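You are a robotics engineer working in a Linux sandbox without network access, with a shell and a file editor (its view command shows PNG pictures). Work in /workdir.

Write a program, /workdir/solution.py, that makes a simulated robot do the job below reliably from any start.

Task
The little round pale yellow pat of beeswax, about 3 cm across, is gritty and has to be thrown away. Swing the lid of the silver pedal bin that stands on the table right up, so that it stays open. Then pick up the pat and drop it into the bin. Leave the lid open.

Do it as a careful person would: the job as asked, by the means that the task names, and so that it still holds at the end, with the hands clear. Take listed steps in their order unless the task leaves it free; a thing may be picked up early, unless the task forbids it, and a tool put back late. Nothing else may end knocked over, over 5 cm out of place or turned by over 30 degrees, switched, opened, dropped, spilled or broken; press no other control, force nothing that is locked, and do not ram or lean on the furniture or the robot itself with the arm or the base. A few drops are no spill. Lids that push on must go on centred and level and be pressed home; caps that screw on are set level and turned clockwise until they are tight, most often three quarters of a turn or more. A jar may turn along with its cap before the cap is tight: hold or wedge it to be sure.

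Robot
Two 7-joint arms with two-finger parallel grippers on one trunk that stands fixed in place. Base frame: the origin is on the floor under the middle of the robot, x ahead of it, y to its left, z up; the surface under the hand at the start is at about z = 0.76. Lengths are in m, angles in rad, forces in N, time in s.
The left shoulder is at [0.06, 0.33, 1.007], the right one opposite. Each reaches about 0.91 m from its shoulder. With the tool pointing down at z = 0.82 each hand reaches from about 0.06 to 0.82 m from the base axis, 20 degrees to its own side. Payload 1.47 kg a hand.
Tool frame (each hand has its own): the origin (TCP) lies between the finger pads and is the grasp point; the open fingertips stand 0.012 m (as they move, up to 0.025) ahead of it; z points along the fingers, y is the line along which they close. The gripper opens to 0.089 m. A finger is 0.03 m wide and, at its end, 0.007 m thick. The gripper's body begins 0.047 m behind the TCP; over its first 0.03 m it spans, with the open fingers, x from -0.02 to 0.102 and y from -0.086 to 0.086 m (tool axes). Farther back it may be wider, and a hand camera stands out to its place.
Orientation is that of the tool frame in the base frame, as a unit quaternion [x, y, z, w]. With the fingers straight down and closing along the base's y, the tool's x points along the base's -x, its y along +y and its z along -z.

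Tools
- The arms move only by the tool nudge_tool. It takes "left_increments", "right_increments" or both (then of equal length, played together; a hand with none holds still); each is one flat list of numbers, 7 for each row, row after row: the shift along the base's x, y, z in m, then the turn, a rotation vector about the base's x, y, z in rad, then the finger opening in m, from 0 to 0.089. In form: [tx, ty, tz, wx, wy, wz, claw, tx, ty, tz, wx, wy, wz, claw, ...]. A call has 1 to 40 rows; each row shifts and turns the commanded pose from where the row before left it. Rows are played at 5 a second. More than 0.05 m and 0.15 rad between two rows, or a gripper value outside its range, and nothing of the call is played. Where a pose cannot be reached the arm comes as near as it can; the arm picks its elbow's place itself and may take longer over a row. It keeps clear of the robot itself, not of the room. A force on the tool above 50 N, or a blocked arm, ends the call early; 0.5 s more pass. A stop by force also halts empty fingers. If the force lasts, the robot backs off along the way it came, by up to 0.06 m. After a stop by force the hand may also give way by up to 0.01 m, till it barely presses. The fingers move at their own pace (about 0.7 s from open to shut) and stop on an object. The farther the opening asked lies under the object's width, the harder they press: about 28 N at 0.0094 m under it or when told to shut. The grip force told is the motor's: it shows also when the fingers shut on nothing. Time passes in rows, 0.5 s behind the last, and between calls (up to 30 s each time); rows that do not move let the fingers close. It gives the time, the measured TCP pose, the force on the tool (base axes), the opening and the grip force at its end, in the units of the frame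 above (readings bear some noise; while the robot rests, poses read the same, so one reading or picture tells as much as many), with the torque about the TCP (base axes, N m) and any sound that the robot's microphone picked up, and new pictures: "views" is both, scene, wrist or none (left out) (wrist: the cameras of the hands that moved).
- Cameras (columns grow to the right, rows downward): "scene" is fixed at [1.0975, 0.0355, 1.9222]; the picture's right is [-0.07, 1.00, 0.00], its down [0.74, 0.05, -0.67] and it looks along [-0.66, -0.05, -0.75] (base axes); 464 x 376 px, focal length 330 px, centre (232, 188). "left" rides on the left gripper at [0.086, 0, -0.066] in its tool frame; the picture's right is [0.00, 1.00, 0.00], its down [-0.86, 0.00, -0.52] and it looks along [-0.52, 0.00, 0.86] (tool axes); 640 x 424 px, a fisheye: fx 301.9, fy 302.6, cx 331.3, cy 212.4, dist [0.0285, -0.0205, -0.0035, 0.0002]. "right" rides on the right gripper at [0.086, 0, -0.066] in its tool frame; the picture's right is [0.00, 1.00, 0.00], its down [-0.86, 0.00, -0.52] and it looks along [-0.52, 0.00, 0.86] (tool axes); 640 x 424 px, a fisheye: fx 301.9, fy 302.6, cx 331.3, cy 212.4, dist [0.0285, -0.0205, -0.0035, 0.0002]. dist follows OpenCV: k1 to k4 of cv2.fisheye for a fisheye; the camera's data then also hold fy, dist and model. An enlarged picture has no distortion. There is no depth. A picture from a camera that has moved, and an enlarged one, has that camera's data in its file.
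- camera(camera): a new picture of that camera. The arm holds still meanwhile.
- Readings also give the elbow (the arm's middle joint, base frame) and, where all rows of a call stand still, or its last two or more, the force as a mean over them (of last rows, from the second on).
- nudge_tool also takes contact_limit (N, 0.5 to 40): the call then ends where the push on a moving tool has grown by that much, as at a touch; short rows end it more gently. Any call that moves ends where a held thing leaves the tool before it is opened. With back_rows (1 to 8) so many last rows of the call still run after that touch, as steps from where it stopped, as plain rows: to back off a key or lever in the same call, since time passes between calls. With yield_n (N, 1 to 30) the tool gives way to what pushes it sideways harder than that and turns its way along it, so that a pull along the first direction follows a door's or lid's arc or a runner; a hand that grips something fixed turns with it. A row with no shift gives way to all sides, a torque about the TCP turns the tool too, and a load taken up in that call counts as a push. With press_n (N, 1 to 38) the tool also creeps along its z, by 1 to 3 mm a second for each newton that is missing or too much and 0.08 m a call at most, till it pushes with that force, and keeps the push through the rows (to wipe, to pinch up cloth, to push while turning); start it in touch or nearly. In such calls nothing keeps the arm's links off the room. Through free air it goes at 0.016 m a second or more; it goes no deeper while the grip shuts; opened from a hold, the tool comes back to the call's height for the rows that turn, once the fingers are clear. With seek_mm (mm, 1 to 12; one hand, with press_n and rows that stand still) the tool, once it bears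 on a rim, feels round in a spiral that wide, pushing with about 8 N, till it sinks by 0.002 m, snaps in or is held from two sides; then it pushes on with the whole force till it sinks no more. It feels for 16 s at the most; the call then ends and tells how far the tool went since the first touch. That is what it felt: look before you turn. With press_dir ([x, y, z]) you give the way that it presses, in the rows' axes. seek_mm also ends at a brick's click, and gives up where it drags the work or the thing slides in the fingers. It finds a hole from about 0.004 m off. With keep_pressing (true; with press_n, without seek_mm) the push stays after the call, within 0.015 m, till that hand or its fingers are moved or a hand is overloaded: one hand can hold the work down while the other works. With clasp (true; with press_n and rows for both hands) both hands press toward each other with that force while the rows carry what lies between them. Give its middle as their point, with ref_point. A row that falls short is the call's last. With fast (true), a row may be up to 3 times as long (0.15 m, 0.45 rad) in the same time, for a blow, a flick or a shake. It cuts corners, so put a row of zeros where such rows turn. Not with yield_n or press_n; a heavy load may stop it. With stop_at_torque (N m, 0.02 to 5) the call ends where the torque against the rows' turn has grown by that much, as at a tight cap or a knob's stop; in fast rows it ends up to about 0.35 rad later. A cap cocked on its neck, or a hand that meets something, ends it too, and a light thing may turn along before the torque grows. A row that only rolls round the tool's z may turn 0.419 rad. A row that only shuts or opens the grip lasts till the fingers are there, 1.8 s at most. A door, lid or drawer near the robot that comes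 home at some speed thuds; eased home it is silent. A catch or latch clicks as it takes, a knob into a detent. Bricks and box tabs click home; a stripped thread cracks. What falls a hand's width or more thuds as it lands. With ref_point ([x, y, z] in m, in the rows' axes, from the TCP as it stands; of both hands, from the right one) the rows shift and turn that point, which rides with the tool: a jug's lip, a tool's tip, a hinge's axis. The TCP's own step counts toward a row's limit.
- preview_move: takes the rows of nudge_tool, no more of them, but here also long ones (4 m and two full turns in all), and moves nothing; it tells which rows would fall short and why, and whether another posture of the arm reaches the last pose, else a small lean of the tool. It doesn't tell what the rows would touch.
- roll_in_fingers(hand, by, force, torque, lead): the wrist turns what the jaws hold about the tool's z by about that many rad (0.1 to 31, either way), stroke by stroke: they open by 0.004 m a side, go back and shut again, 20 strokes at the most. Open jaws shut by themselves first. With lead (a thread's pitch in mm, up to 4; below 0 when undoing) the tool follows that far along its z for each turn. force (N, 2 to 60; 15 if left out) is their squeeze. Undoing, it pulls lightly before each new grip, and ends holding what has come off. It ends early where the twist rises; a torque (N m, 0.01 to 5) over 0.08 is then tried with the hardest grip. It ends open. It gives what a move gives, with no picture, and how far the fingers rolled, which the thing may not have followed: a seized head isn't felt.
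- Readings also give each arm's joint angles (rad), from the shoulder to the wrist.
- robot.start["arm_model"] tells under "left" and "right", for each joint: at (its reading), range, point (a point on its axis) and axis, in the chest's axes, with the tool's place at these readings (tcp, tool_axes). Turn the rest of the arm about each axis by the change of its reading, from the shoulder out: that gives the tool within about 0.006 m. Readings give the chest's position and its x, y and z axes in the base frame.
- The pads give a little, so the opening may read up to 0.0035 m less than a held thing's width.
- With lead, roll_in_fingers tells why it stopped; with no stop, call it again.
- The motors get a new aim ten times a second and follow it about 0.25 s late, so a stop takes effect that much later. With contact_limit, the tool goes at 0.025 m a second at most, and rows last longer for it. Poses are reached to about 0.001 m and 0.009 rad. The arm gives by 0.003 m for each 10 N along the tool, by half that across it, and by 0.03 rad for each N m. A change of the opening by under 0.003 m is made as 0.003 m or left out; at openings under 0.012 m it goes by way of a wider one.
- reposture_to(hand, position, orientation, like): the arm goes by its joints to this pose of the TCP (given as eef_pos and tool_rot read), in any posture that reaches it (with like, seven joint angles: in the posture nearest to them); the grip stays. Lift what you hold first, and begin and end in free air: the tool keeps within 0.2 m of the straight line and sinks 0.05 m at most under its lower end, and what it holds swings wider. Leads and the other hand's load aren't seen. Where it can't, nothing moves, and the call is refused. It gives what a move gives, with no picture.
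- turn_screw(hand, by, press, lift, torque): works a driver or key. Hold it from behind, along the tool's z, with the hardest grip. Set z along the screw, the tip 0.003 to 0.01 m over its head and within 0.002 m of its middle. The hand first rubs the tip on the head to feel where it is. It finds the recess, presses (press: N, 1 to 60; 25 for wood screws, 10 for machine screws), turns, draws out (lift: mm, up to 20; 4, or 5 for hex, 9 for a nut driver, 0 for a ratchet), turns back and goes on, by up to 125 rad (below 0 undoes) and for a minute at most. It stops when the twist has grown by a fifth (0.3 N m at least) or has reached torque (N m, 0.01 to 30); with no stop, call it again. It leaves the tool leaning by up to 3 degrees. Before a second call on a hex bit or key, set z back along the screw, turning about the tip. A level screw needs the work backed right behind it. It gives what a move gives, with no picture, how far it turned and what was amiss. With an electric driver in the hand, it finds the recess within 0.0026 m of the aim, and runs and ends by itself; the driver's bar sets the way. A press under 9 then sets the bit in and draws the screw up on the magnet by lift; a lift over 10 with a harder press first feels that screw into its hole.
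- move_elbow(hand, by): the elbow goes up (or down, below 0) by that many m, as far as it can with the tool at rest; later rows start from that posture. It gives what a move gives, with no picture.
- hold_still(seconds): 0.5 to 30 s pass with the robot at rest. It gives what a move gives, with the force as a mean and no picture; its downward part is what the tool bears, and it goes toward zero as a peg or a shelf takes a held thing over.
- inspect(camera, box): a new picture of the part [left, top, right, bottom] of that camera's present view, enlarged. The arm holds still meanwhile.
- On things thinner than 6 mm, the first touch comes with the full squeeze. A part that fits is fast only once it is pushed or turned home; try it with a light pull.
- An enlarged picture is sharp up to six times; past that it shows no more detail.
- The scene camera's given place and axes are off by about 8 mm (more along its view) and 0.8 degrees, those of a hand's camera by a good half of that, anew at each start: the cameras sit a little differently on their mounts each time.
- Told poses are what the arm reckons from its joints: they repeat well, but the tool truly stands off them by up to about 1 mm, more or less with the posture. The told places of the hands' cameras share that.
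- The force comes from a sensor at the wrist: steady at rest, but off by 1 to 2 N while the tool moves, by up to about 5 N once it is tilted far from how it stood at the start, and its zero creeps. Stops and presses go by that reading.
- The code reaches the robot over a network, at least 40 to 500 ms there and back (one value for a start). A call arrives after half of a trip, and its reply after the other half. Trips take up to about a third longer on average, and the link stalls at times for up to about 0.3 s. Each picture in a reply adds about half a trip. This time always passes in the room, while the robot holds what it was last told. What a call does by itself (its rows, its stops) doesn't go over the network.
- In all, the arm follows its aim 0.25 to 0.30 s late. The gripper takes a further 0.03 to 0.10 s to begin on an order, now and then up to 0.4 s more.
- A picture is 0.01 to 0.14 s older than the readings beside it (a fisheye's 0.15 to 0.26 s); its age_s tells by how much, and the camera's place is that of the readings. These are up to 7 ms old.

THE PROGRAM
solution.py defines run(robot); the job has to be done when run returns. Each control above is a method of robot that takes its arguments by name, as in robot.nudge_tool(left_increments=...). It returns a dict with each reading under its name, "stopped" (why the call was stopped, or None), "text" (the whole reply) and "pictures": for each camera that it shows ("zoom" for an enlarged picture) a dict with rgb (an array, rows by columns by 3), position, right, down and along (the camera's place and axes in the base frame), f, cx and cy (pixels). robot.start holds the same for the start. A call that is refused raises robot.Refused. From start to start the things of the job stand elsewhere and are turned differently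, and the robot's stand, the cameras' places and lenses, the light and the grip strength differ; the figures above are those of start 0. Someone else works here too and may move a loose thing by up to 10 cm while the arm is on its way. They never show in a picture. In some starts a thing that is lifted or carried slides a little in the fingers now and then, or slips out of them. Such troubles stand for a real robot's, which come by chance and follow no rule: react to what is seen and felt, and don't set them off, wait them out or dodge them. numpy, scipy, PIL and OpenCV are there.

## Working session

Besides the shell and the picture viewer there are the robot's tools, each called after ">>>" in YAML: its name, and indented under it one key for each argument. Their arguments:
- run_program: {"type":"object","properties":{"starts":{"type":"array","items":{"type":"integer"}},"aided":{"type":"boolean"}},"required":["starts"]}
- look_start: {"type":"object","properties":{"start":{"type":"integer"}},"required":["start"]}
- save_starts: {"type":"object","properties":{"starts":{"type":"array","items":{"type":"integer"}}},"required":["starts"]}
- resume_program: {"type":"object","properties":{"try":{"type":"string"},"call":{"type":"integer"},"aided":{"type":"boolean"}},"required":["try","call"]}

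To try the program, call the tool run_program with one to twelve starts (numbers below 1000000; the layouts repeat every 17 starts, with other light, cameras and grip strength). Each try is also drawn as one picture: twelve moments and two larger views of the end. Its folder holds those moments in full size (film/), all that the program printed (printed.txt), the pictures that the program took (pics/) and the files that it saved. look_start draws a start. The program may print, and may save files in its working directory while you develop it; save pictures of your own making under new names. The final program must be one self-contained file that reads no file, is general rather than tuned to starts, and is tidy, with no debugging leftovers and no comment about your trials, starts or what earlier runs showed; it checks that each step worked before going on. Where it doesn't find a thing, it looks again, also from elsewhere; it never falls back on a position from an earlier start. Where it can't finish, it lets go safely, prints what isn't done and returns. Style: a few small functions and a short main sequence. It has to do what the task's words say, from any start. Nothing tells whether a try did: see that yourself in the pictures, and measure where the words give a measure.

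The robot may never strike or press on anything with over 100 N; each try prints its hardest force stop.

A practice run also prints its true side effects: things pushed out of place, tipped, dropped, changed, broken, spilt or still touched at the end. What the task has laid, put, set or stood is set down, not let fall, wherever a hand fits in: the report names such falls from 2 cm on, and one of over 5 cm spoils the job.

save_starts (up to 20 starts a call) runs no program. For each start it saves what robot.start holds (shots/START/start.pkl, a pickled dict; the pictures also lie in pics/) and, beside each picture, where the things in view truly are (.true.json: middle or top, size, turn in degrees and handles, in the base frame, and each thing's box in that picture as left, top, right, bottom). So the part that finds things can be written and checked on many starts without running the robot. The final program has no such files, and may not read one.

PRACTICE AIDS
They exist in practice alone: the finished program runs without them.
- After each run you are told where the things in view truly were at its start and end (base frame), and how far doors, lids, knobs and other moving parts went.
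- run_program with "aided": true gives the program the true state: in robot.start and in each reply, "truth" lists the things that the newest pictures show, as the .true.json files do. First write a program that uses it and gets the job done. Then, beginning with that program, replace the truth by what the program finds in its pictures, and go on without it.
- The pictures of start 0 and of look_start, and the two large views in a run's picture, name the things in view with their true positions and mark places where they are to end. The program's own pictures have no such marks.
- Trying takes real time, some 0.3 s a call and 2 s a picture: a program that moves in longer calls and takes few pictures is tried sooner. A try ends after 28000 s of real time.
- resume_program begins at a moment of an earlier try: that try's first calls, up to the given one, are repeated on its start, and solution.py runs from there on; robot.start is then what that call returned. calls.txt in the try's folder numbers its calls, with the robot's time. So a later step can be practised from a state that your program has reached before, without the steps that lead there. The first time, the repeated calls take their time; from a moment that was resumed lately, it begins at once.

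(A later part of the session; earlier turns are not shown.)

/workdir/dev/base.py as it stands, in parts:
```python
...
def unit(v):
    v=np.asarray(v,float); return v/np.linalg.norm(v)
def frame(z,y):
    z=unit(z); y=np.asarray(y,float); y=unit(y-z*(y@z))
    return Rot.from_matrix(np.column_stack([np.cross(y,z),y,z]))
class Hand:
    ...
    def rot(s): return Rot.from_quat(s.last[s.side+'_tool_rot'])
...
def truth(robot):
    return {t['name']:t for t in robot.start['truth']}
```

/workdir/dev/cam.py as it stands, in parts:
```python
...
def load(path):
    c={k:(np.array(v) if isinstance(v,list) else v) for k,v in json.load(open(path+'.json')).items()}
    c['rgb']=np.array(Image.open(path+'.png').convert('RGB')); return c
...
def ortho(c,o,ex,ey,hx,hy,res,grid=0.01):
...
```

View /workdir/pics/a.png

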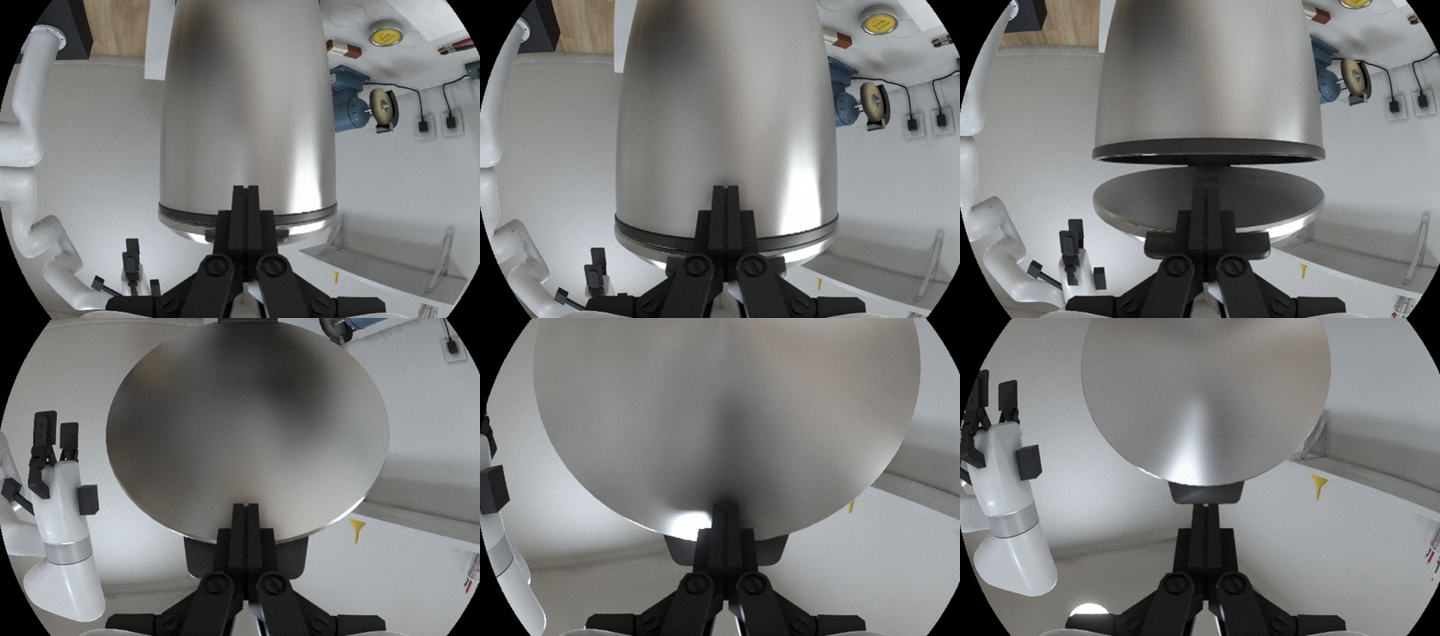

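View /workdir/pics/b.png

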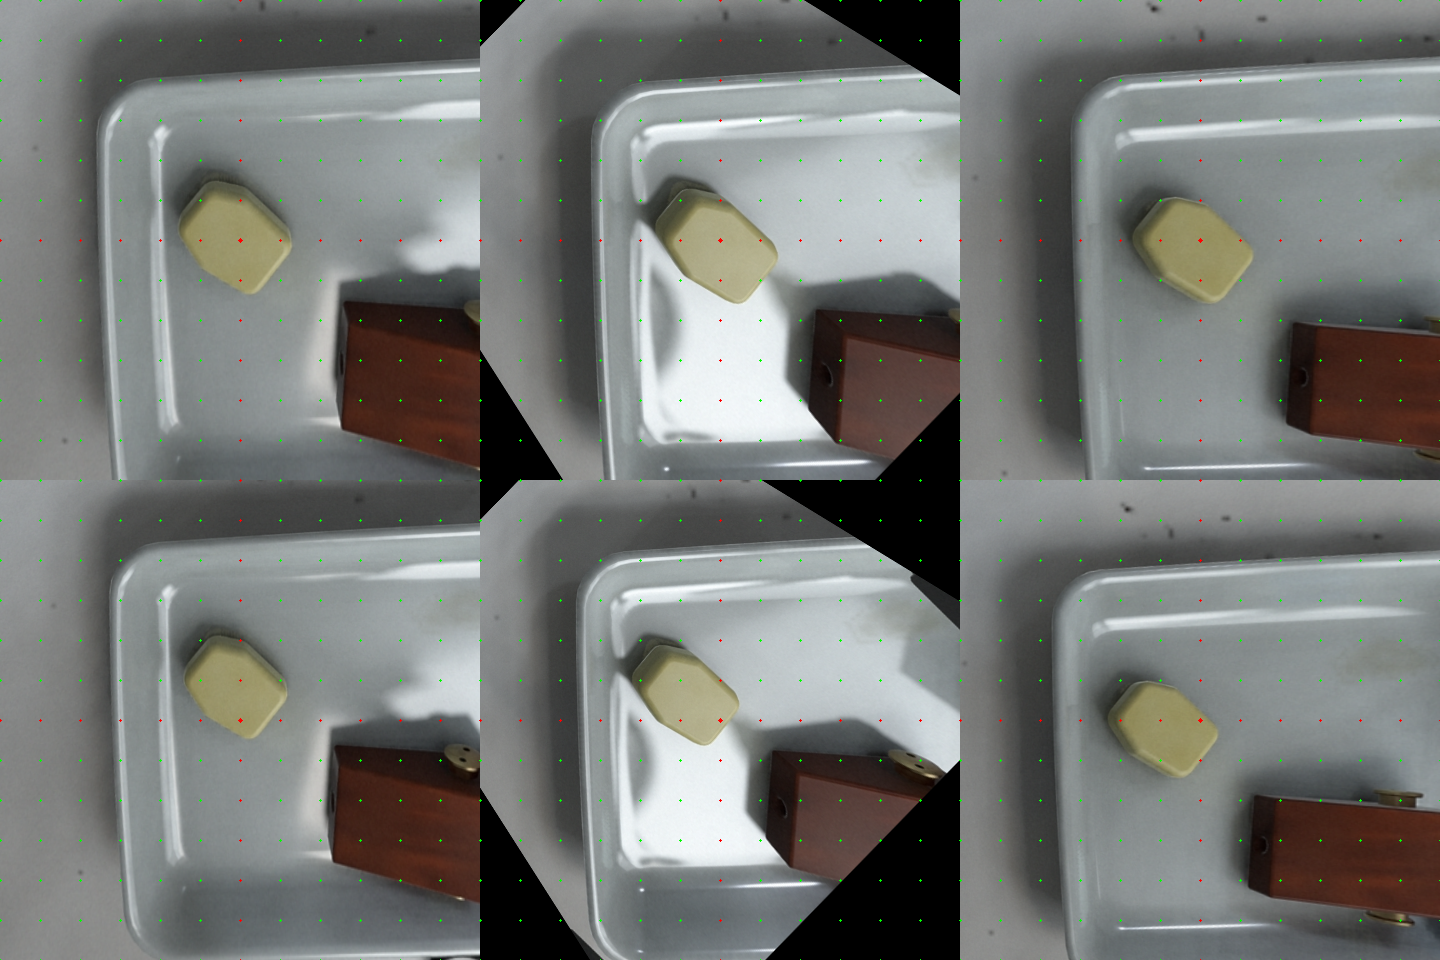

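```bash
cd /workdir; cat > dev/aided.py <<'E'
UP=np.array([0,0,1.])
LOG=[]
def flat(a): return np.array([np.cos(a),np.sin(a),0])
def lean(heading,pitch):
    d=flat(heading)
    return frame(d*np.cos(pitch)-UP*np.sin(pitch),np.cross(UP,d))
def tr(r,name):
    for t in r.get('truth',[]):
        if t['name']==name: return t
def say(tag,A,goal=None):
    r=A.last; s=A.side
    extra=[l for l in r['text'].split('\n') if not l.startswith(('left_','right_','chest','time','left joints','right joints'))]
    err='' if goal is None else 'err %.4f %.3f'%(np.linalg.norm(goal[0]-A.pos),(goal[1]*A.rot.inv()).magnitude())
    LOG.append((tag,s,r[s+'_joint angles'],r[s+'_eef_pos']))
    print(tag,r['time'],r[s+'_eef_pos'],r[s+'_contact_force'],r[s+'_width'],r[s+'_grip_force'],'j',r[s+'_joint angles'],err,extra,(tr(r,'bin lid') or {}).get('now'),(tr(r,'bin') or {}).get('centre'),(tr(r,'pat of beeswax') or {}).get('centre'))
def go(tag,A,P,**k):
    A.go(P,**k); say(tag,A,P[-1]); return A.last
def run(robot):
    try: job(robot)
    finally: pickle.dump((LOG,robot.start['arm_model'],robot.start['truth']),open('log.pkl','wb'))
def job(robot):
    T=truth(robot)
    lid=T['bin lid']; H=np.array(lid['pivot']); f=np.array(lid['handles'][0])-H; f[2]=0; f=unit(f); C=H+0.126*f
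    side='left' if (H+f*0.5)[1]>-0.08 else 'right'
    hands={s:Hand(robot,s) for s in ['left','right']}
    down=lean(0,np.pi/2)
    park={'left':(np.array([0.3,0.42,1.2]),down),'right':(np.array([0.22,-0.48,1.23]),down)}
    A=hands[side]; head=np.arctan2(-f[1],-f[0])
    if side=='left': go('park',hands['right'],[park['right']])
    K=np.array([-0.012,0,0.025])
    def pose(k,pitch):
        r=lean(head,np.radians(pitch)); return (k-r.apply(K),r)
    def arc(t,rho,n):
        t=np.radians(t); return H+(f*np.cos(t)+UP*np.sin(t))*rho+(UP*np.cos(t)-f*np.sin(t))*n
    go('look',A,[pose(arc(0,0.33,0.08),55)],views='wrist')
    go('front',A,[pose(arc(0,0.31,-0.025),35)],views='wrist')
    go('under',A,[pose(arc(0,0.257,-0.025),35)],step=0.01,claw=0.0,contact_limit=4)
    for deg in [[0,2,4,6,8,10],[15,20,25,30,35,40,45,50,55,60],[65,70,75,80,85,90]]:
        P=[pose(arc(d,np.interp(d,[0,5,15,60,90],[0.257,0.257,0.245,0.24,0.22]),np.interp(d,[0,35],[-0.012,0])),np.interp(d,[0,35,90],[35,35,15])) for d in deg]
        go('swing',A,P,step=0.02)
    go('home',A,[pose(arc(96,0.22,0),15)],step=0.002,contact_limit=1.5,views='wrist')
    go('back',A,[pose(arc(90,0.22,-0.15),30)],views='wrist',claw=0.089)
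    go('back2',A,[pose(C+f*0.2+UP*0.16,55)],views='wrist')
    go('park',A,[park[side]],views='wrist')
    L=hands['left']
    pat=np.array(T['pat of beeswax']['centre'])
    go('far',L,[(np.array([0.55,0.33,1.0]),down)],views='wrist')
    sh=np.array([0.06,0.33,1.007])
    def tool(pat,hd):
        v=pat-sh; v[2]=0; d=np.linalg.norm(v)
        t=max(0,np.arcsin(np.clip((d-0.635)/0.258,-1,1))-0.3)
        return Rot.from_rotvec(np.cross(unit(v),UP)*t)*lean(hd,np.pi/2)
    hd=np.radians(55)
    for off in [0.12,0.05,0.05]:
        r=tool(pat,hd)
        rep=go('hover',L,[(pat+UP*off,r)],views='wrist',claw=0.089 if off>0.1 else 0.033)
        t=tr(rep,'pat of beeswax'); 
        if t: pat=np.array(t['centre']); hd=np.radians((t['yaw']+30)%180-30)
    tip=lambda z:(np.array([pat[0],pat[1],z])+flat(hd)*0.007-r.apply([0,0,0.024]),r)
    go('above',L,[tip(pat[2]+0.012)],step=0.01,contact_limit=3)
    go('touch',L,[tip(pat[2]-0.008)],step=0.002,contact_limit=2,views='wrist')
    go('ease',L,[(L.pos+UP*0.0015,r)])
    go('grip',L,[(L.pos,r)],claw=0.014,views='wrist')
    go('lift',L,[(L.pos+UP*0.06,r)],step=0.01,views='wrist')
    hb=np.arctan2(-f[1],-f[0])
    go('stage',L,[(np.array([C[0]-0.0,C[1]+0.33,0.88]),lean(0,1.4))],step=0.03)
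    go('rise',L,[(np.array([C[0]-0.03,C[1]+0.30,1.17]),lean(0,1.3))],step=0.03)
    if hb>0:
        e=H+np.cross(UP,-f)*0.23; e[2]=1.17
        go('round0',L,[(e-f*0.08,lean(0,1.3))],step=0.03)
        go('round1',L,[(e+f*0.06,lean(0,1.2))],step=0.03)
    D=C+f*0.03+UP*0.06
    go('half',L,[((L.pos+D)/2,lean(0,1.1))],step=0.03)
    go('over',L,[(D,lean(0,1.05))],step=0.03,views='wrist')
    go('low',L,[(D-UP*0.03,lean(0,1.05))],step=0.01,contact_limit=5)
    go('drop',L,[(D-UP*0.03,lean(0,1.05))]*3,claw=0.05,views='both')
    go('peer',L,[(D+UP*0.06,lean(0,1.57))],claw=0.089,views='wrist')
E
cat dev/base.py dev/aided.py > solution.py
```

```text
(no output)
```

>>> run_program:
  starts: [2]
  aided: true

```text
start 2: the program ran to its end; ended at 65 s after 29 calls; force stops 1, the hardest at 50 N; side effects: none; picture: runs/004_start2/film.png
truly, at the start (base frame, m): bin lid middle [0.469, 0.002, 1.123], turned to -0.0 degrees (shut 0.0, open 94.0); pat of beeswax middle [0.669, 0.273, 0.769], turned -125.0 degrees; bin middle [0.469, 0.003, 0.932], turned -11.0 degrees
truly, at the end (base frame, m): bin lid middle [0.489, -0.008, 1.123], turned to -0.0 degrees (shut 0.0, open 94.0); pat of beeswax middle [0.44, -0.038, 1.149], turned 156.0 degrees; bin middle [0.489, -0.007, 0.932], turned -8.0 degrees; bin pedal middle [0.469, -0.155, 0.799], turned to -0.0 degrees (shut 0.0, open 6.0)
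truly, parts that move: bin lid turns from 0 (shut) to 94 (open) degrees: -0 at the start, -0 to -0 on the way, -0 at the end; bin pedal turns from 0 (shut) to 6 (open) degrees: -0 at the start, -0 to -0 on the way, -0 at the end; switch of the work lamp turns from -12 (shut) to 12 (open) degrees: 12 at the start, 12 to 12 on the way, 12 at the end; left eye shield of the buffer turns from 0 (shut) to 95 (open) degrees: -0 at the start, -0 to -0 on the way, -0 at the end
] 0.0204 19.7 j [2.436, -1.155, -1.932, 1.497, -1.11, 1.278, -1.534] err 0.0006 0.006 [] -0.0 [0.469, 0.003, 0.932] [0.669, 0.272, 0.769]
lift 48.3 [0.6739, 0.2788, 0.8548] [-0.3, 0.2, 0.5] 0.0204 19.3 j [2.421, -1.084, -1.857, 1.461, -1.04, 1.372, -1.566] err 0.0010 0.006 [] -0.0 [0.469, 0.003, 0.932] [0.669, 0.272, 0.83]
stage 50.8 [0.4675, 0.3314, 0.8796] [-0.1, 0.3, 0.8] 0.0204 18.9 j [1.477, -1.077, -1.323, 2.459, -1.203, 1.213, -2.309] err 0.0017 0.004 [] -0.0 [0.469, 0.003, 0.932] [0.465, 0.331, 0.854]
rise 53.4 [0.4389, 0.3029, 1.1693] [-0.1, -0.1, 0.4] 0.0211 21.7 j [1.485, -0.904, -0.712, 1.946, -0.763, 1.714, -2.398] err 0.0010 0.008 [] -0.0 [0.469, 0.003, 0.932] [0.439, 0.302, 1.143]
round0 55.2 [0.2807, 0.2473, 1.1693] [-0.2, 0.3, 0.2] 0.0211 21.2 j [1.367, -1.058, -0.295, 2.196, -0.534, 1.836, -2.115] err 0.0009 0.006 [] -0.0 [0.469, 0.003, 0.932] [0.282, 0.247, 1.144]
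round1 56.8 [0.2553, 0.1086, 1.1705] [0.2, 0.6, 0.4] 0.0211 22.2 j [1.433, -0.747, -0.162, 2.14, -0.469, 1.63, -1.894] err 0.0008 0.007 [] -0.0 [0.469, 0.003, 0.932] [0.258, 0.108, 1.145]
half 58.6 [0.3594, 0.0407, 1.1689] [-0.3, 0.0, 0.1] 0.0211 21.5 j [1.429, -0.45, -0.328, 1.981, -0.571, 1.393, -1.974] err 0.0009 0.003 [] -0.0 [0.469, 0.003, 0.932] [0.365, 0.04, 1.144]
over 60.1 [0.4206, -0.0016, 1.1761] [-0.3, 0.2, 0.7] 0.02 18.9 j [1.41, -0.213, -0.426, 1.778, -0.51, 1.3, -2.084] err 0.0505 0.030 ['stops so far: 1, the hardest at 50 N', 'stopped in row 5 (left hand): the force on the tool passed its limit at 50 N (the readings are from after the stop); the commanded pose is now the measured one'] -0.0 [0.471, 0.002, 0.932] [0.424, -0.002, 1.153]
low 61.3 [0.4217, -0.0035, 1.1765] [-0.8, 0.2, 2.3] 0.02 18.8 j [1.407, -0.206, -0.424, 1.772, -0.506, 1.299, -2.087] err 0.0610 0.030 ['stops so far: 1, the hardest at 50 N', "stopped in row 2 (left hand): the force on the tool changed by as much as was asked; the commanded pose now lies on the row's line, as far along as the tool got"] -0.0 [0.471, 0.002, 0.932] [0.425, -0.004, 1.153]
drop 63.5 [0.4575, -0.039, 1.1656] [-1.7, -14.6, 33.6] 0.056 14.1 j [1.379, -0.098, -0.461, 1.74, -0.468, 1.127, -2.11] err 0.0296 0.065 ['stops so far: 1, the hardest at 50 N'] -0.0 [0.489, -0.007, 0.932] [0.44, -0.038, 1.149]
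peer 65.3 [0.4697, -0.0155, 1.2023] [-0.6, 0.2, 1.1] 0.0888 0.0 j [0.869, 0.632, -0.499, 0.447, 0.284, 2.14, -2.552] err 0.0299 0.062 ['stops so far: 1, the hardest at 50 N'] -0.0 [0.489, -0.007, 0.932] [0.44, -0.038, 1.149]
```

```bash
cd /workdir/runs/004_start2; head -19 printed.txt | cut -c1-330; ls pics/*.png | tr '\n' ' '
```

```text
look 3.3 [0.427, -0.2232, 1.2022] [-1.3, -0.9, 0.5] 0.0888 0.3 j [2.721, -1.723, -0.122, 1.808, -1.297, 2.384, -3.061] err 0.0011 0.009 [] -0.0 [0.469, 0.003, 0.932] [0.669, 0.273, 0.769]
front 4.4 [0.4284, -0.2133, 1.1443] [-1.1, -0.7, -0.3] 0.0888 0.0 j [3.058, -2.021, 0.208, 2.08, -1.513, 2.543, -3.061] err 0.0563 0.176 ['right hand out of reach, approached as far as the arm can: row 2 (row 2: joint 1, 2, 7 at its end (1 is at the shoulder); short by 0.018 m and 0.052 rad)'] -0.0 [0.469, 0.003, 0.932] [0.669, 
under 5.8 [0.4283, -0.213, 1.1446] [-1.2, -0.2, 0.1] 0.0 22.8 j [3.056, -2.018, 0.202, 2.075, -1.51, 2.543, -3.054] err 0.0826 0.180 ['right hand out of reach, approached as far as the arm can: row 1 (row 1: joint 1, 2, 7 at its end (1 is at the shoulder); short by 0.009 m and 0.017 rad)'] -0.0 [0.469, 0.003, 0.932] [0.669, 0.27
swing 6.7 [0.4297, -0.2121, 1.1446] [-1.1, -0.4, 0.1] 0.0 22.9 j [3.056, -2.018, 0.201, 2.073, -1.515, 2.541, -3.06] err 0.0679 0.180 ['right hand out of reach, approached as far as the arm can: row 1 (row 1: joint 1, 2, 7 at its end (1 is at the shoulder); short by 0.018 m and 0.052 rad)'] -0.0 [0.469, 0.003, 0.932] [0.669, 0.2
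swing 7.5 [0.4302, -0.2043, 1.1489] [-1.0, -0.1, -0.2] 0.0 22.9 j [3.063, -2.019, 0.194, 2.077, -1.525, 2.517, -3.058] err 0.2524 0.321 ['right hand out of reach, approached as far as the arm can: row 1 (row 1: joint 1, 2, 7 at its end (1 is at the shoulder); short by 0.008 m and 0.017 rad)'] -0.0 [0.469, 0.003, 0.932] [0.669, 0
swing 10.7 [0.4659, -0.0223, 1.3025] [-1.3, -0.5, 0.1] 0.0 22.5 j [2.88, -1.693, -0.377, 1.787, -1.534, 1.651, -3.065] err 0.1252 0.196 ['right hand out of reach, approached as far as the arm can: row 13 (row 13: joint 7 at its end (1 is at the shoulder); short by 0.011 m and 0.017 rad)'] -0.0 [0.469, 0.003, 0.932] [0.669, 0.273
home 26.9 [0.4877, 0.1191, 1.3244] [-1.4, -0.8, 0.4] 0.0 22.4 j [2.915, -1.506, -0.766, 1.621, -1.524, 1.065, -3.065] err 0.0048 0.009 [] -0.0 [0.469, 0.003, 0.932] [0.669, 0.273, 0.769]
back 28.4 [0.4687, 0.0059, 1.3288] [-1.5, -0.8, 0.2] 0.0888 0.2 j [2.962, -1.627, -0.377, 1.702, -1.599, 1.625, -3.06] err 0.0554 0.097 ['right hand out of reach, approached as far as the arm can: row 4 (row 4: joint 7 at its end (1 is at the shoulder); short by 0.023 m and 0.035 rad)'] -0.0 [0.469, 0.003, 0.932] [0.669, 0.273, 
back2 30.3 [0.428, -0.2185, 1.2822] [-0.8, -0.1, 0.0] 0.0888 0.0 j [2.997, -1.438, 0.103, 1.48, -1.552, 2.635, -3.06] err 0.0005 0.003 [] -0.0 [0.469, 0.003, 0.932] [0.669, 0.273, 0.769]
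park 33.6 [0.2203, -0.4798, 1.23] [-0.4, 0.2, 0.6] 0.0888 0.1 j [1.909, -1.321, -0.161, 1.574, -0.525, 2.838, -1.78] err 0.0004 0.009 [] -0.0 [0.469, 0.003, 0.932] [0.669, 0.273, 0.769]
far 35.9 [0.5504, 0.3291, 0.9997] [-0.4, 0.0, 0.6] 0.0888 0.0 j [1.908, -0.986, -1.328, 1.808, -0.944, 1.637, -2.47] err 0.0010 0.006 [] -0.0 [0.469, 0.003, 0.932] [0.669, 0.273, 0.769]
hover 38.2 [0.6692, 0.2734, 0.89] [-0.4, 0.2, 0.5] 0.0888 0.1 j [2.419, -1.028, -1.824, 1.454, -1.0, 1.415, -1.569] err 0.0011 0.006 [] -0.0 [0.469, 0.003, 0.932] [0.669, 0.273, 0.769]
hover 39.3 [0.6688, 0.2735, 0.8187] [-0.2, 0.3, 0.4] 0.0328 0.0 j [2.423, -1.115, -1.899, 1.515, -1.082, 1.304, -1.531] err 0.0006 0.003 [] -0.0 [0.469, 0.003, 0.932] [0.669, 0.273, 0.769]
hover 40.2 [0.6686, 0.2736, 0.8189] [-0.5, 0.2, 0.4] 0.0328 0.1 j [2.421, -1.114, -1.899, 1.518, -1.082, 1.302, -1.531] err 0.0007 0.003 [] -0.0 [0.469, 0.003, 0.932] [0.669, 0.273, 0.769]
above 41.5 [0.6729, 0.2781, 0.8051] [-0.3, 0.3, 0.4] 0.0328 0.1 j [2.426, -1.141, -1.916, 1.501, -1.094, 1.285, -1.536] err 0.0007 0.007 [] -0.0 [0.469, 0.003, 0.932] [0.669, 0.273, 0.769]
touch 44.0 [0.6731, 0.2793, 0.7924] [-0.3, 0.0, 0.4] 0.0328 0.0 j [2.428, -1.159, -1.93, 1.503, -1.11, 1.269, -1.541] err 0.0074 0.007 ["stopped in row 10 (left hand): the force on the tool changed by as much as was asked; the commanded pose now lies on the row's line, as far along as the tool got"] -0.0 [0.469, 0.003, 0.932] [0
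ease 44.9 [0.6729, 0.2791, 0.7935] [-0.1, -0.1, 0.4] 0.0328 0.1 j [2.433, -1.154, -1.932, 1.504, -1.114, 1.272, -1.536] err 0.0005 0.005 [] -0.0 [0.469, 0.003, 0.932] [0.669, 0.272, 0.769]
grip 46.2 [0.6733, 0.2791, 0.794] [-0.1, 0.2, 0.0] 0.0204 19.7 j [2.436, -1.155, -1.932, 1.497, -1.11, 1.278, -1.534] err 0.0006 0.006 [] -0.0 [0.469, 0.003, 0.932] [0.669, 0.272, 0.769]
lift 48.3 [0.6739, 0.2788, 0.8548] [-0.3, 0.2, 0.5] 0.0204 19.3 j [2.421, -1.084, -1.857, 1.461, -1.04, 1.372, -1.566] err 0.0010 0.006 [] -0.0 [0.469, 0.003, 0.932] [0.669, 0.272, 0.83]
pics/000_left.png pics/000_right.png pics/000_scene.png pics/001_right.png pics/002_right.png pics/008_right.png pics/010_right.png pics/012_right.png pics/013_right.png pics/014_right.png pics/016_left.png pics/017_left.png pics/018_left.png pics/020_left.png pics/022_left.png pics/025_left.png pics/026_left.png pics/034_left.png pics/036_left.png pics/036_scene.png pics/037_left.png 
```

View /workdir/runs/004_start2/film.png

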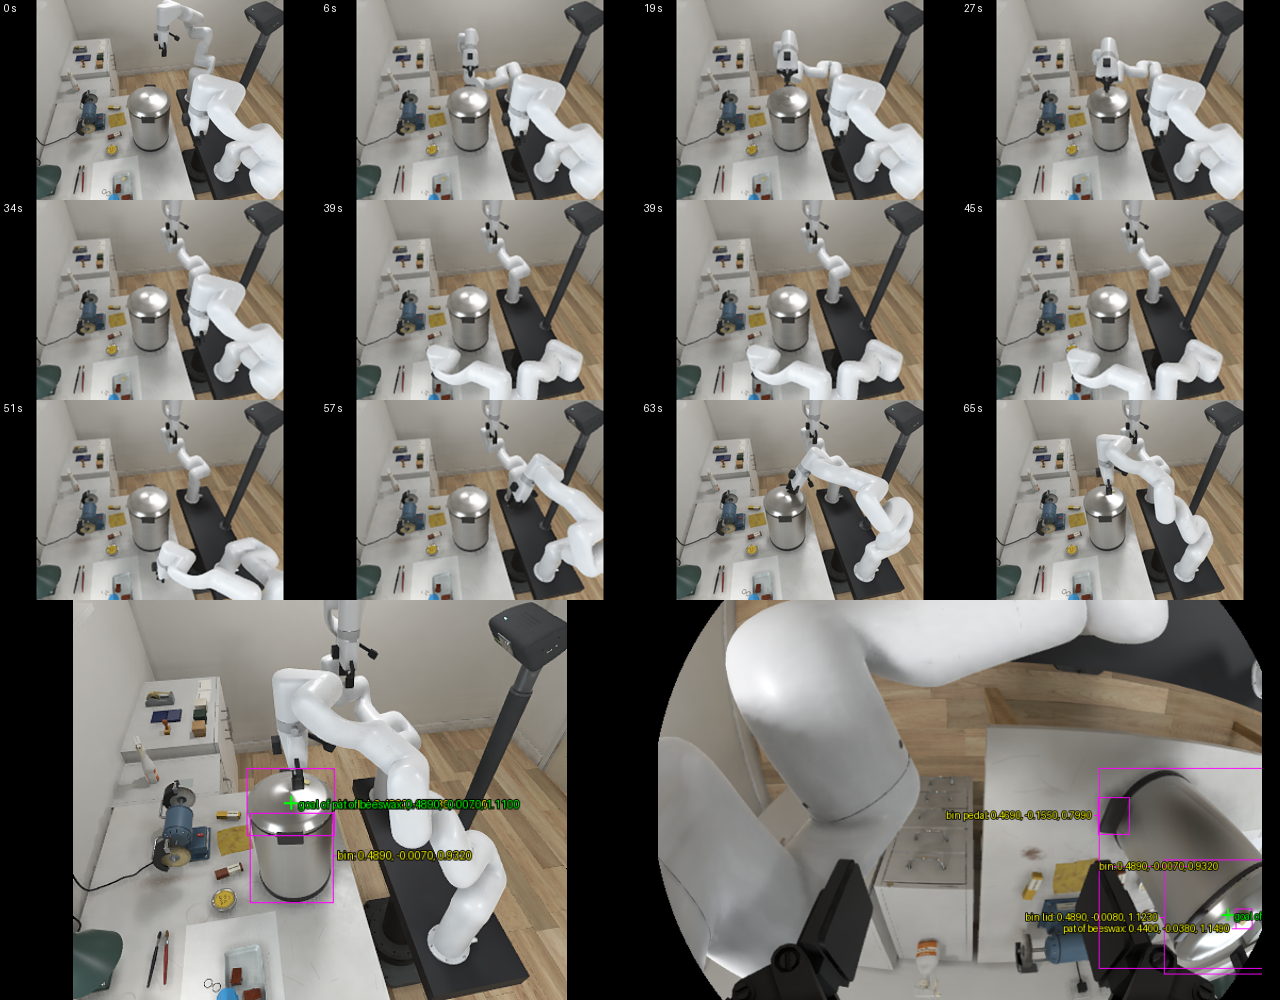

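```bash
cd /workdir; cat > dev/kin.py <<'E'
import numpy as np, pickle
from scipy.spatial.transform import Rotation as Rot
UP=np.array([0,0,1.])
def unit(v):
    v=np.asarray(v,float); return v/np.linalg.norm(v)
def flat(a): return np.array([np.cos(a),np.sin(a),0])
def frame(z,y):
    z=unit(z); y=np.asarray(y,float); y=unit(y-z*(y@z))
    return Rot.from_matrix(np.column_stack([np.cross(y,z),y,z]))
def lean(heading,pitch):
    d=flat(heading); return frame(d*np.cos(pitch)-UP*np.sin(pitch),np.cross(UP,d))
class Arm:
    def __init__(s,m):
        s.at=np.array(m['at']); s.rng=np.array(m['range']); s.P=np.array(m['point'])+[0,0,1.007]; s.A=np.array(m['axis']); s.A/=np.linalg.norm(s.A,axis=1)[:,None]
        s.tcp=np.array(m['tcp'])+[0,0,1.007]; s.R=Rot.from_matrix(np.array(m['tool_axes']).T).as_matrix()
    def fk(s,q):
        Rs=Rot.from_rotvec(s.A*(np.asarray(q)-s.at)[:,None]).as_matrix()
        R=np.eye(3); t=np.zeros(3); P=[];A=[]
        for i in range(7):
            P.append(R@s.P[i]+t); A.append(R@s.A[i])
            t=t+R@(s.P[i]-Rs[i]@s.P[i]); R=R@Rs[i]
        return R@s.tcp+t,R@s.R,np.array(P),np.array(A)
    def ik(s,q,p,r,n=30,W=None,bias=None):
        q=np.array(q,float); r=r.as_matrix()
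        for _ in range(n):
            x,R,P,A=s.fk(q)
            e=np.r_[p-x,0.3*Rot.from_matrix(r@R.T).as_rotvec()]
            if np.linalg.norm(e)<2e-4: break
            J=np.vstack([np.cross(A,x-P).T,0.3*A.T])
            if W is not None: J=J*W
            dq=J.T@np.linalg.solve(J@J.T+1e-4*np.eye(6),e)
            if W is not None: dq*=W
            q=q+dq*min(1,0.3/np.abs(dq).max())
        return q,np.linalg.norm(e)
    def margin(s,q): return np.minimum(q-s.rng[:,0],s.rng[:,1]-q)
def interp(a,b,step=0.02,turn=0.06):
    d=b[0]-a[0]; w=(b[1]*a[1].inv()).as_rotvec(); n=int(max(1,np.linalg.norm(d)/step,np.linalg.norm(w)/turn))
    return [(a[0]+d*k/n,Rot.from_rotvec(w*k/n)*a[1]) for k in range(1,n+1)]
M=pickle.load(open('/workdir/shots/0/start.pkl','rb'))['arm_model']
arms={s:Arm(M[s]) for s in M}
E
cat > dev/t2.py <<'E'
import sys; sys.path.insert(0,'/workdir/dev')
from kin import *
np.set_printoptions(precision=2,suppress=True,linewidth=200)
LOG,M,T=pickle.load(open('/workdir/runs/004_start2/log.pkl','rb'))
prev={s:arms[s].at for s in arms}
for tag,s,q,p in LOG:
    A=arms[s]; x,R,P,_=A.fk(q); x0,R0,_,_=A.fk(prev[s]); qq=np.array(prev[s])
    for pp,rr in interp((x0,Rot.from_matrix(R0)),(x,Rot.from_matrix(R))): qq,e=A.ik(qq,pp,rr)
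    print(tag,s,'fkerr %.4f'%np.linalg.norm(x-p),np.array(q),qq-q,'elbow',P[3],'wrist',P[4]); prev[s]=q
E
python3 dev/t2.py
```

```text
look right fkerr 0.0005 [ 2.72 -1.72 -0.12  1.81 -1.3   2.38 -3.06] [-1.08  0.6  -0.68  0.12  0.82 -0.89 -0.6 ] elbow [ 0.33 -0.45  1.01] wrist [ 0.4  -0.43  1.36]
front right fkerr 0.0002 [ 3.06 -2.02  0.21  2.08 -1.51  2.54 -3.06] [-0.32 -0.02 -0.29  0.01  0.15 -0.26 -0.04] elbow [ 0.34 -0.36  0.93] wrist [ 0.39 -0.44  1.27]
under right fkerr 0.0006 [ 3.06 -2.02  0.2   2.08 -1.51  2.54 -3.05] [ 0.  0.  0. -0. -0.  0.  0.] elbow [ 0.34 -0.36  0.93] wrist [ 0.39 -0.44  1.27]
swing right fkerr 0.0001 [ 3.06 -2.02  0.2   2.07 -1.51  2.54 -3.06] [ 0.  0.  0.  0. -0.  0.  0.] elbow [ 0.34 -0.36  0.93] wrist [ 0.39 -0.44  1.27]
swing right fkerr 0.0006 [ 3.06 -2.02  0.19  2.08 -1.52  2.52 -3.06] [ 0.01  0.    0.   -0.   -0.    0.    0.  ] elbow [ 0.34 -0.36  0.93] wrist [ 0.39 -0.43  1.27]
swing right fkerr 0.0001 [ 2.88 -1.69 -0.38  1.79 -1.53  1.65 -3.06] [ 0.44 -0.08  0.39  0.01 -0.38  0.4  -0.05] elbow [ 0.35 -0.39  1.02] wrist [ 0.43 -0.27  1.34]
home right fkerr 0.0006 [ 2.92 -1.51 -0.77  1.62 -1.52  1.06 -3.06] [ 0.22 -0.17  0.25  0.01 -0.26  0.26 -0.02] elbow [ 0.35 -0.36  1.06] wrist [ 0.45 -0.14  1.32]
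back right fkerr 0.0007 [ 2.96 -1.63 -0.38  1.7  -1.6   1.62 -3.06] [-0.27  0.14 -0.24  0.01  0.27 -0.28 -0.02] elbow [ 0.35 -0.36  1.04] wrist [ 0.43 -0.25  1.36]
back2 right fkerr 0.0003 [ 3.   -1.44  0.1   1.48 -1.55  2.63 -3.06] [-0.37  0.02 -0.33  0.02  0.35 -0.34 -0.08] elbow [ 0.34 -0.38  1.1 ] wrist [ 0.4  -0.42  1.44]
park right fkerr 0.0001 [ 1.91 -1.32 -0.16  1.57 -0.53  2.84 -1.78] [ 0.11 -0.01  0.04 -0.03  0.07  0.05  0.18] elbow [ 0.16 -0.58  1.13] wrist [ 0.21 -0.56  1.48]
far left fkerr 0.0003 [ 1.91 -0.99 -1.33  1.81 -0.94  1.64 -2.47] [-0.  0. -0.  0.  0. -0. -0.] elbow [0.19 0.54 1.18] wrist [0.49 0.38 1.25]
hover left fkerr 0.0004 [ 2.42 -1.03 -1.82  1.45 -1.    1.42 -1.57] [-0.   -0.    0.01 -0.   -0.01  0.    0.  ] elbow [0.29 0.46 1.15] wrist [0.61 0.32 1.14]
hover left fkerr 0.0003 [ 2.42 -1.11 -1.9   1.51 -1.08  1.3  -1.53] [ 0.  0. -0.  0.  0. -0. -0.] elbow [0.3  0.47 1.12] wrist [0.61 0.32 1.07]
hover left fkerr 0.0004 [ 2.42 -1.11 -1.9   1.52 -1.08  1.3  -1.53] [-0. -0.  0. -0. -0.  0.  0.] elbow [0.3  0.47 1.12] wrist [0.61 0.32 1.07]
above left fkerr 0.0002 [ 2.43 -1.14 -1.92  1.5  -1.09  1.28 -1.54] [ 0.  0. -0.  0.  0. -0. -0.] elbow [0.3  0.47 1.11] wrist [0.61 0.32 1.05]
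touch left fkerr 0.0005 [ 2.43 -1.16 -1.93  1.5  -1.11  1.27 -1.54] [ 0.  0. -0.  0.  0. -0. -0.] elbow [0.3  0.47 1.11] wrist [0.61 0.33 1.04]
ease left fkerr 0.0003 [ 2.43 -1.15 -1.93  1.5  -1.11  1.27 -1.54] [-0.  0. -0.  0.  0. -0.  0.] elbow [0.3  0.47 1.11] wrist [0.61 0.32 1.04]
grip left fkerr 0.0003 [ 2.44 -1.16 -1.93  1.5  -1.11  1.28 -1.53] [ 0.  0. -0.  0.  0. -0. -0.] elbow [0.3  0.47 1.11] wrist [0.61 0.32 1.04]
lift left fkerr 0.0004 [ 2.42 -1.08 -1.86  1.46 -1.04  1.37 -1.57] [ 0.  0. -0.  0.  0. -0. -0.] elbow [0.29 0.47 1.13] wrist [0.61 0.32 1.1 ]
stage left fkerr 0.0010 [ 1.48 -1.08 -1.32  2.46 -1.2   1.21 -2.31] [ 0.   -0.01  0.   -0.   -0.    0.01  0.  ] elbow [0.09 0.59 1.16] wrist [0.37 0.39 1.11]
rise left fkerr 0.0005 [ 1.49 -0.9  -0.71  1.95 -0.76  1.71 -2.4 ] [-0.  0.  0.  0.  0. -0. -0.] elbow [0.08 0.54 1.22] wrist [0.32 0.35 1.39]
round0 left fkerr 0.0005 [ 1.37 -1.06 -0.29  2.2  -0.53  1.84 -2.12] [ 0.01 -0.   -0.   -0.   -0.    0.    0.01] elbow [0.03 0.56 1.19] wrist [0.18 0.31 1.4 ]
round1 left fkerr 0.0009 [ 1.43 -0.75 -0.16  2.14 -0.47  1.63 -1.89] [ 0. -0. -0. -0. -0.  0.  0.] elbow [0.05 0.49 1.26] wrist [0.14 0.18 1.39]
half left fkerr 0.0005 [ 1.43 -0.45 -0.33  1.98 -0.57  1.39 -1.97] [-0.01  0.    0.    0.    0.   -0.   -0.  ] elbow [0.07 0.41 1.29] wrist [0.22 0.11 1.38]
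over left fkerr 0.0008 [ 1.41 -0.21 -0.43  1.78 -0.51  1.3  -2.08] [ 0.02 -0.   -0.02 -0.   -0.01  0.    0.  ] elbow [0.08 0.35 1.3 ] wrist [0.27 0.06 1.38]
low left fkerr 0.0003 [ 1.41 -0.21 -0.42  1.77 -0.51  1.3  -2.09] [ 0. -0. -0. -0. -0.  0.  0.] elbow [0.08 0.35 1.3 ] wrist [0.27 0.06 1.38]
drop left fkerr 0.0002 [ 1.38 -0.1  -0.46  1.74 -0.47  1.13 -2.11] [ 0.02 -0.   -0.02 -0.   -0.    0.    0.  ] elbow [0.09 0.32 1.3 ] wrist [0.3  0.04 1.35]
peer left fkerr 0.0004 [ 0.87  0.63 -0.5   0.45  0.28  2.14 -2.55] [ 0.02 -0.01 -0.04  0.02  0.02 -0.01 -0.01] elbow [0.21 0.19 1.22] wrist [0.41 0.01 1.45]
```

```bash
cd /workdir; cat > dev/t3.py <<'E'
import sys; sys.path.insert(0,'/workdir/dev')
from kin import *
np.set_printoptions(precision=2,suppress=True,linewidth=200)
down=lean(0,np.pi/2)
def path(C,phi,flip,dev=0,pend=15):
    f=flat(phi); H=C-0.126*f; head=phi-np.pi+dev
    def pose(k,pitch):
        r=lean(head,np.radians(pitch)); p=k-r.apply([-0.012,0,0.025])
        return (p,r*Rot.from_rotvec([0,0,np.pi*flip]))
    def arc(t,rho,n):
        t=np.radians(t); return H+(f*np.cos(t)+UP*np.sin(t))*rho+(UP*np.cos(t)-f*np.sin(t))*n
    P=[pose(arc(0,0.33,0.08),55),pose(arc(0,0.31,-0.025),35),pose(arc(0,0.257,-0.025),35)]
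    P+=[pose(arc(d,np.interp(d,[0,5,15,60,90],[0.257,0.257,0.245,0.24,0.22]),np.interp(d,[0,35],[-0.012,0])),np.interp(d,[0,35,90],[35,35,pend])) for d in range(0,97,12)]
    return P
def sim(s,P,flip):
    A=arms[s]; q=A.at.copy(); q[6]+=np.pi*flip
    x,R,_,_=A.fk(q); cur=(x,Rot.from_matrix(R)); worst=np.full(7,9.); em=0
    for g in P:
        for p,r in interp(cur,g,0.04,0.12):
            q,e=A.ik(q,p,r); worst=np.minimum(worst,A.margin(q)); em=max(em,e)
        cur=g
    return worst,em
for C in [(0.47,0.0),(0.47,-0.14),(0.55,-0.06),(0.54,-0.17)]:
  print(C)
  for phi in [100,120,150,180,210,240,260]:
    o=''
    for s in ['left','right']:
      for flip in [0,1]:
        if s=='left' and phi>215 or s=='right' and phi<145: o+=' '*24; continue
        w,e=sim(s,path(np.array([*C,1.109]),np.radians(phi),flip),flip)
        o+=' %s%d j%d %5.2f e%.3f   |'%(s[0],flip,w.argmin()+1,w.min(),e)
    print(phi,o)
E
python3 dev/t3.py
```

```text
(0.47, 0.0)
100  l0 j7 -0.37 e0.000   | l1 j2 -0.00 e0.000   |                                                
120  l0 j2 -0.01 e0.000   | l1 j2 -0.01 e0.000   |                                                
150  l0 j4  0.28 e0.000   | l1 j4  0.28 e0.000   | r0 j7  0.54 e0.000   | r1 j7  0.95 e0.000   |
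180  l0 j4  0.75 e0.000   | l1 j4  0.75 e0.000   | r0 j7  0.52 e0.000   | r1 j4  0.72 e0.000   |
210  l0 j7  0.83 e0.000   | l1 j6  1.01 e0.000   | r0 j4  0.22 e0.000   | r1 j4  0.22 e0.000   |
240                                                  r0 j7 -0.21 e0.000   | r1 j4  0.37 e0.000   |
260                                                  r0 j7 -0.70 e0.000   | r1 j2  0.50 e0.000   |
(0.47, -0.14)
100  l0 j7 -0.20 e0.000   | l1 j1 -0.11 e0.000   |                                                
120  l0 j1 -0.04 e0.000   | l1 j1 -0.04 e0.000   |                                                
150  l0 j7  0.51 e0.000   | l1 j4  0.58 e0.000   | r0 j7  0.58 e0.000   | r1 j4  0.92 e0.000   |
180  l0 j7  0.81 e0.000   | l1 j6  1.01 e0.000   | r0 j4  0.36 e0.000   | r1 j4  0.36 e0.000   |
210  l0 j4  0.45 e0.068   | l1 j4  0.45 e0.068   | r0 j2  0.02 e0.000   | r1 j2  0.02 e0.000   |
240                                                  r0 j7 -0.42 e0.000   | r1 j2  0.07 e0.000   |
260                                                  r0 j7 -0.83 e0.000   | r1 j2  0.28 e0.000   |
(0.55, -0.06)
100  l0 j7 -0.44 e0.000   | l1 j1 -0.00 e0.000   |                                                
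120  l0 j7  0.07 e0.000   | l1 j1  0.07 e0.000   |                                                
150  l0 j1 -0.02 e0.000   | l1 j1 -0.02 e0.000   | r0 j7  0.55 e0.000   | r1 j7  1.06 e0.000   |
180  l0 j7  0.80 e0.000   | l1 j4  0.96 e0.000   | r0 j7  0.52 e0.000   | r1 j4  0.58 e0.000   |
210  l0 j4 -0.56 e0.013   | l1 j4 -0.56 e0.012   | r0 j7  0.21 e0.000   | r1 j4  0.26 e0.000   |
240                                                  r0 j7 -0.41 e0.000   | r1 j2  0.51 e0.000   |
260                                                  r0 j7 -0.89 e0.000   | r1 j1  0.53 e0.000   |
(0.54, -0.17)
100  l0 j1 -0.52 e0.000   | l1 j1 -0.52 e0.000   |                                                
120  l0 j1 -0.44 e0.000   | l1 j1 -0.44 e0.000   |                                                
150  l0 j7  0.19 e0.000   | l1 j4  0.74 e0.000   | r0 j7  0.59 e0.000   | r1 j4  0.90 e0.000   |
180  l0 j4  0.35 e0.007   | l1 j4  0.35 e0.007   | r0 j4  0.32 e0.000   | r1 j4  0.32 e0.000   |
210  l0 j4  0.56 e0.100   | l1 j4  0.56 e0.100   | r0 j7  0.18 e0.000   | r1 j2  0.24 e0.000   |
240                                                  r0 j7 -0.56 e0.000   | r1 j2  0.26 e0.000   |
260                                                  r0 j7 -0.98 e0.000   | r1 j2  0.43 e0.000   |
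```

```bash
cd /workdir; cat > dev/t4.py <<'E'
import sys; sys.path.insert(0,'/workdir/dev')
from cam import *
import pickle
from scipy.spatial.transform import Rotation as Rot
rows=[]; acc=[]
for i in range(17):
    s=pickle.load(open(f'/workdir/shots/{i}/start.pkl','rb'))
    for side in ['left','right']:
        c=s['pictures'][side]; R=Rot.from_quat(s[side+'_tool_rot']); p=np.array(s[side+'_eef_pos'])
        if i<4: print(i,side,R.inv().apply(c['position']-p).round(4),R.inv().apply(c['along']).round(3),c['f'],c['cx'],c['cy'],c['dist'],s[side+'_width'])
        ex,ey,ez=R.as_matrix().T
        im=ortho(c,p+ex*0.015-ez*0.005,ey,-ez,0.07,0.03,0.0002,grid=0.01)
        acc.append(ortho(c,p+ex*0.015-ez*0.005,ey,-ez,0.07,0.03,0.0002,grid=0))
        if i<3: rows.append(im)
m=np.median(acc,0).astype(np.uint8)
im=np.vstack([np.hstack(rows[0:2]),np.hstack(rows[2:4]),np.hstack([rows[4],m])])
Image.fromarray((255*(im/255)**0.6).astype(np.uint8)).save('/workdir/pics/a.png')
E
python3 dev/t4.py
```

```text
0 left [ 0.0862  0.0002 -0.0654] [-0.517 -0.001  0.856] 301.9 331.3 212.4 [ 0.0285 -0.0205 -0.0035  0.0002] 0.0889
0 right [ 0.0859 -0.0012 -0.0656] [-0.518  0.001  0.855] 301.9 331.3 212.4 [ 0.0285 -0.0205 -0.0035  0.0002] 0.0889
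1 left [ 0.0861  0.0004 -0.0661] [-0.518  0.001  0.856] 301.9 331.3 212.4 [ 0.0285 -0.0205 -0.0035  0.0002] 0.0888
1 right [ 0.0859 -0.0007 -0.0657] [-0.517  0.001  0.856] 301.9 331.3 212.4 [ 0.0285 -0.0205 -0.0035  0.0002] 0.0888
2 left [ 0.0867  0.0003 -0.0656] [-0.517 -0.001  0.856] 301.9 331.3 212.4 [ 0.0285 -0.0205 -0.0035  0.0002] 0.0888
2 right [ 0.0856 -0.0003 -0.0654] [-0.517 -0.001  0.856] 301.9 331.3 212.4 [ 0.0285 -0.0205 -0.0035  0.0002] 0.0888
3 left [ 0.0869 -0.0001 -0.0657] [-0.518  0.001  0.856] 301.9 331.3 212.4 [ 0.0285 -0.0205 -0.0035  0.0002] 0.0888
3 right [ 0.086   0.0009 -0.0656] [-0.517  0.     0.856] 301.9 331.3 212.4 [ 0.0285 -0.0205 -0.0035  0.0002] 0.0888
```

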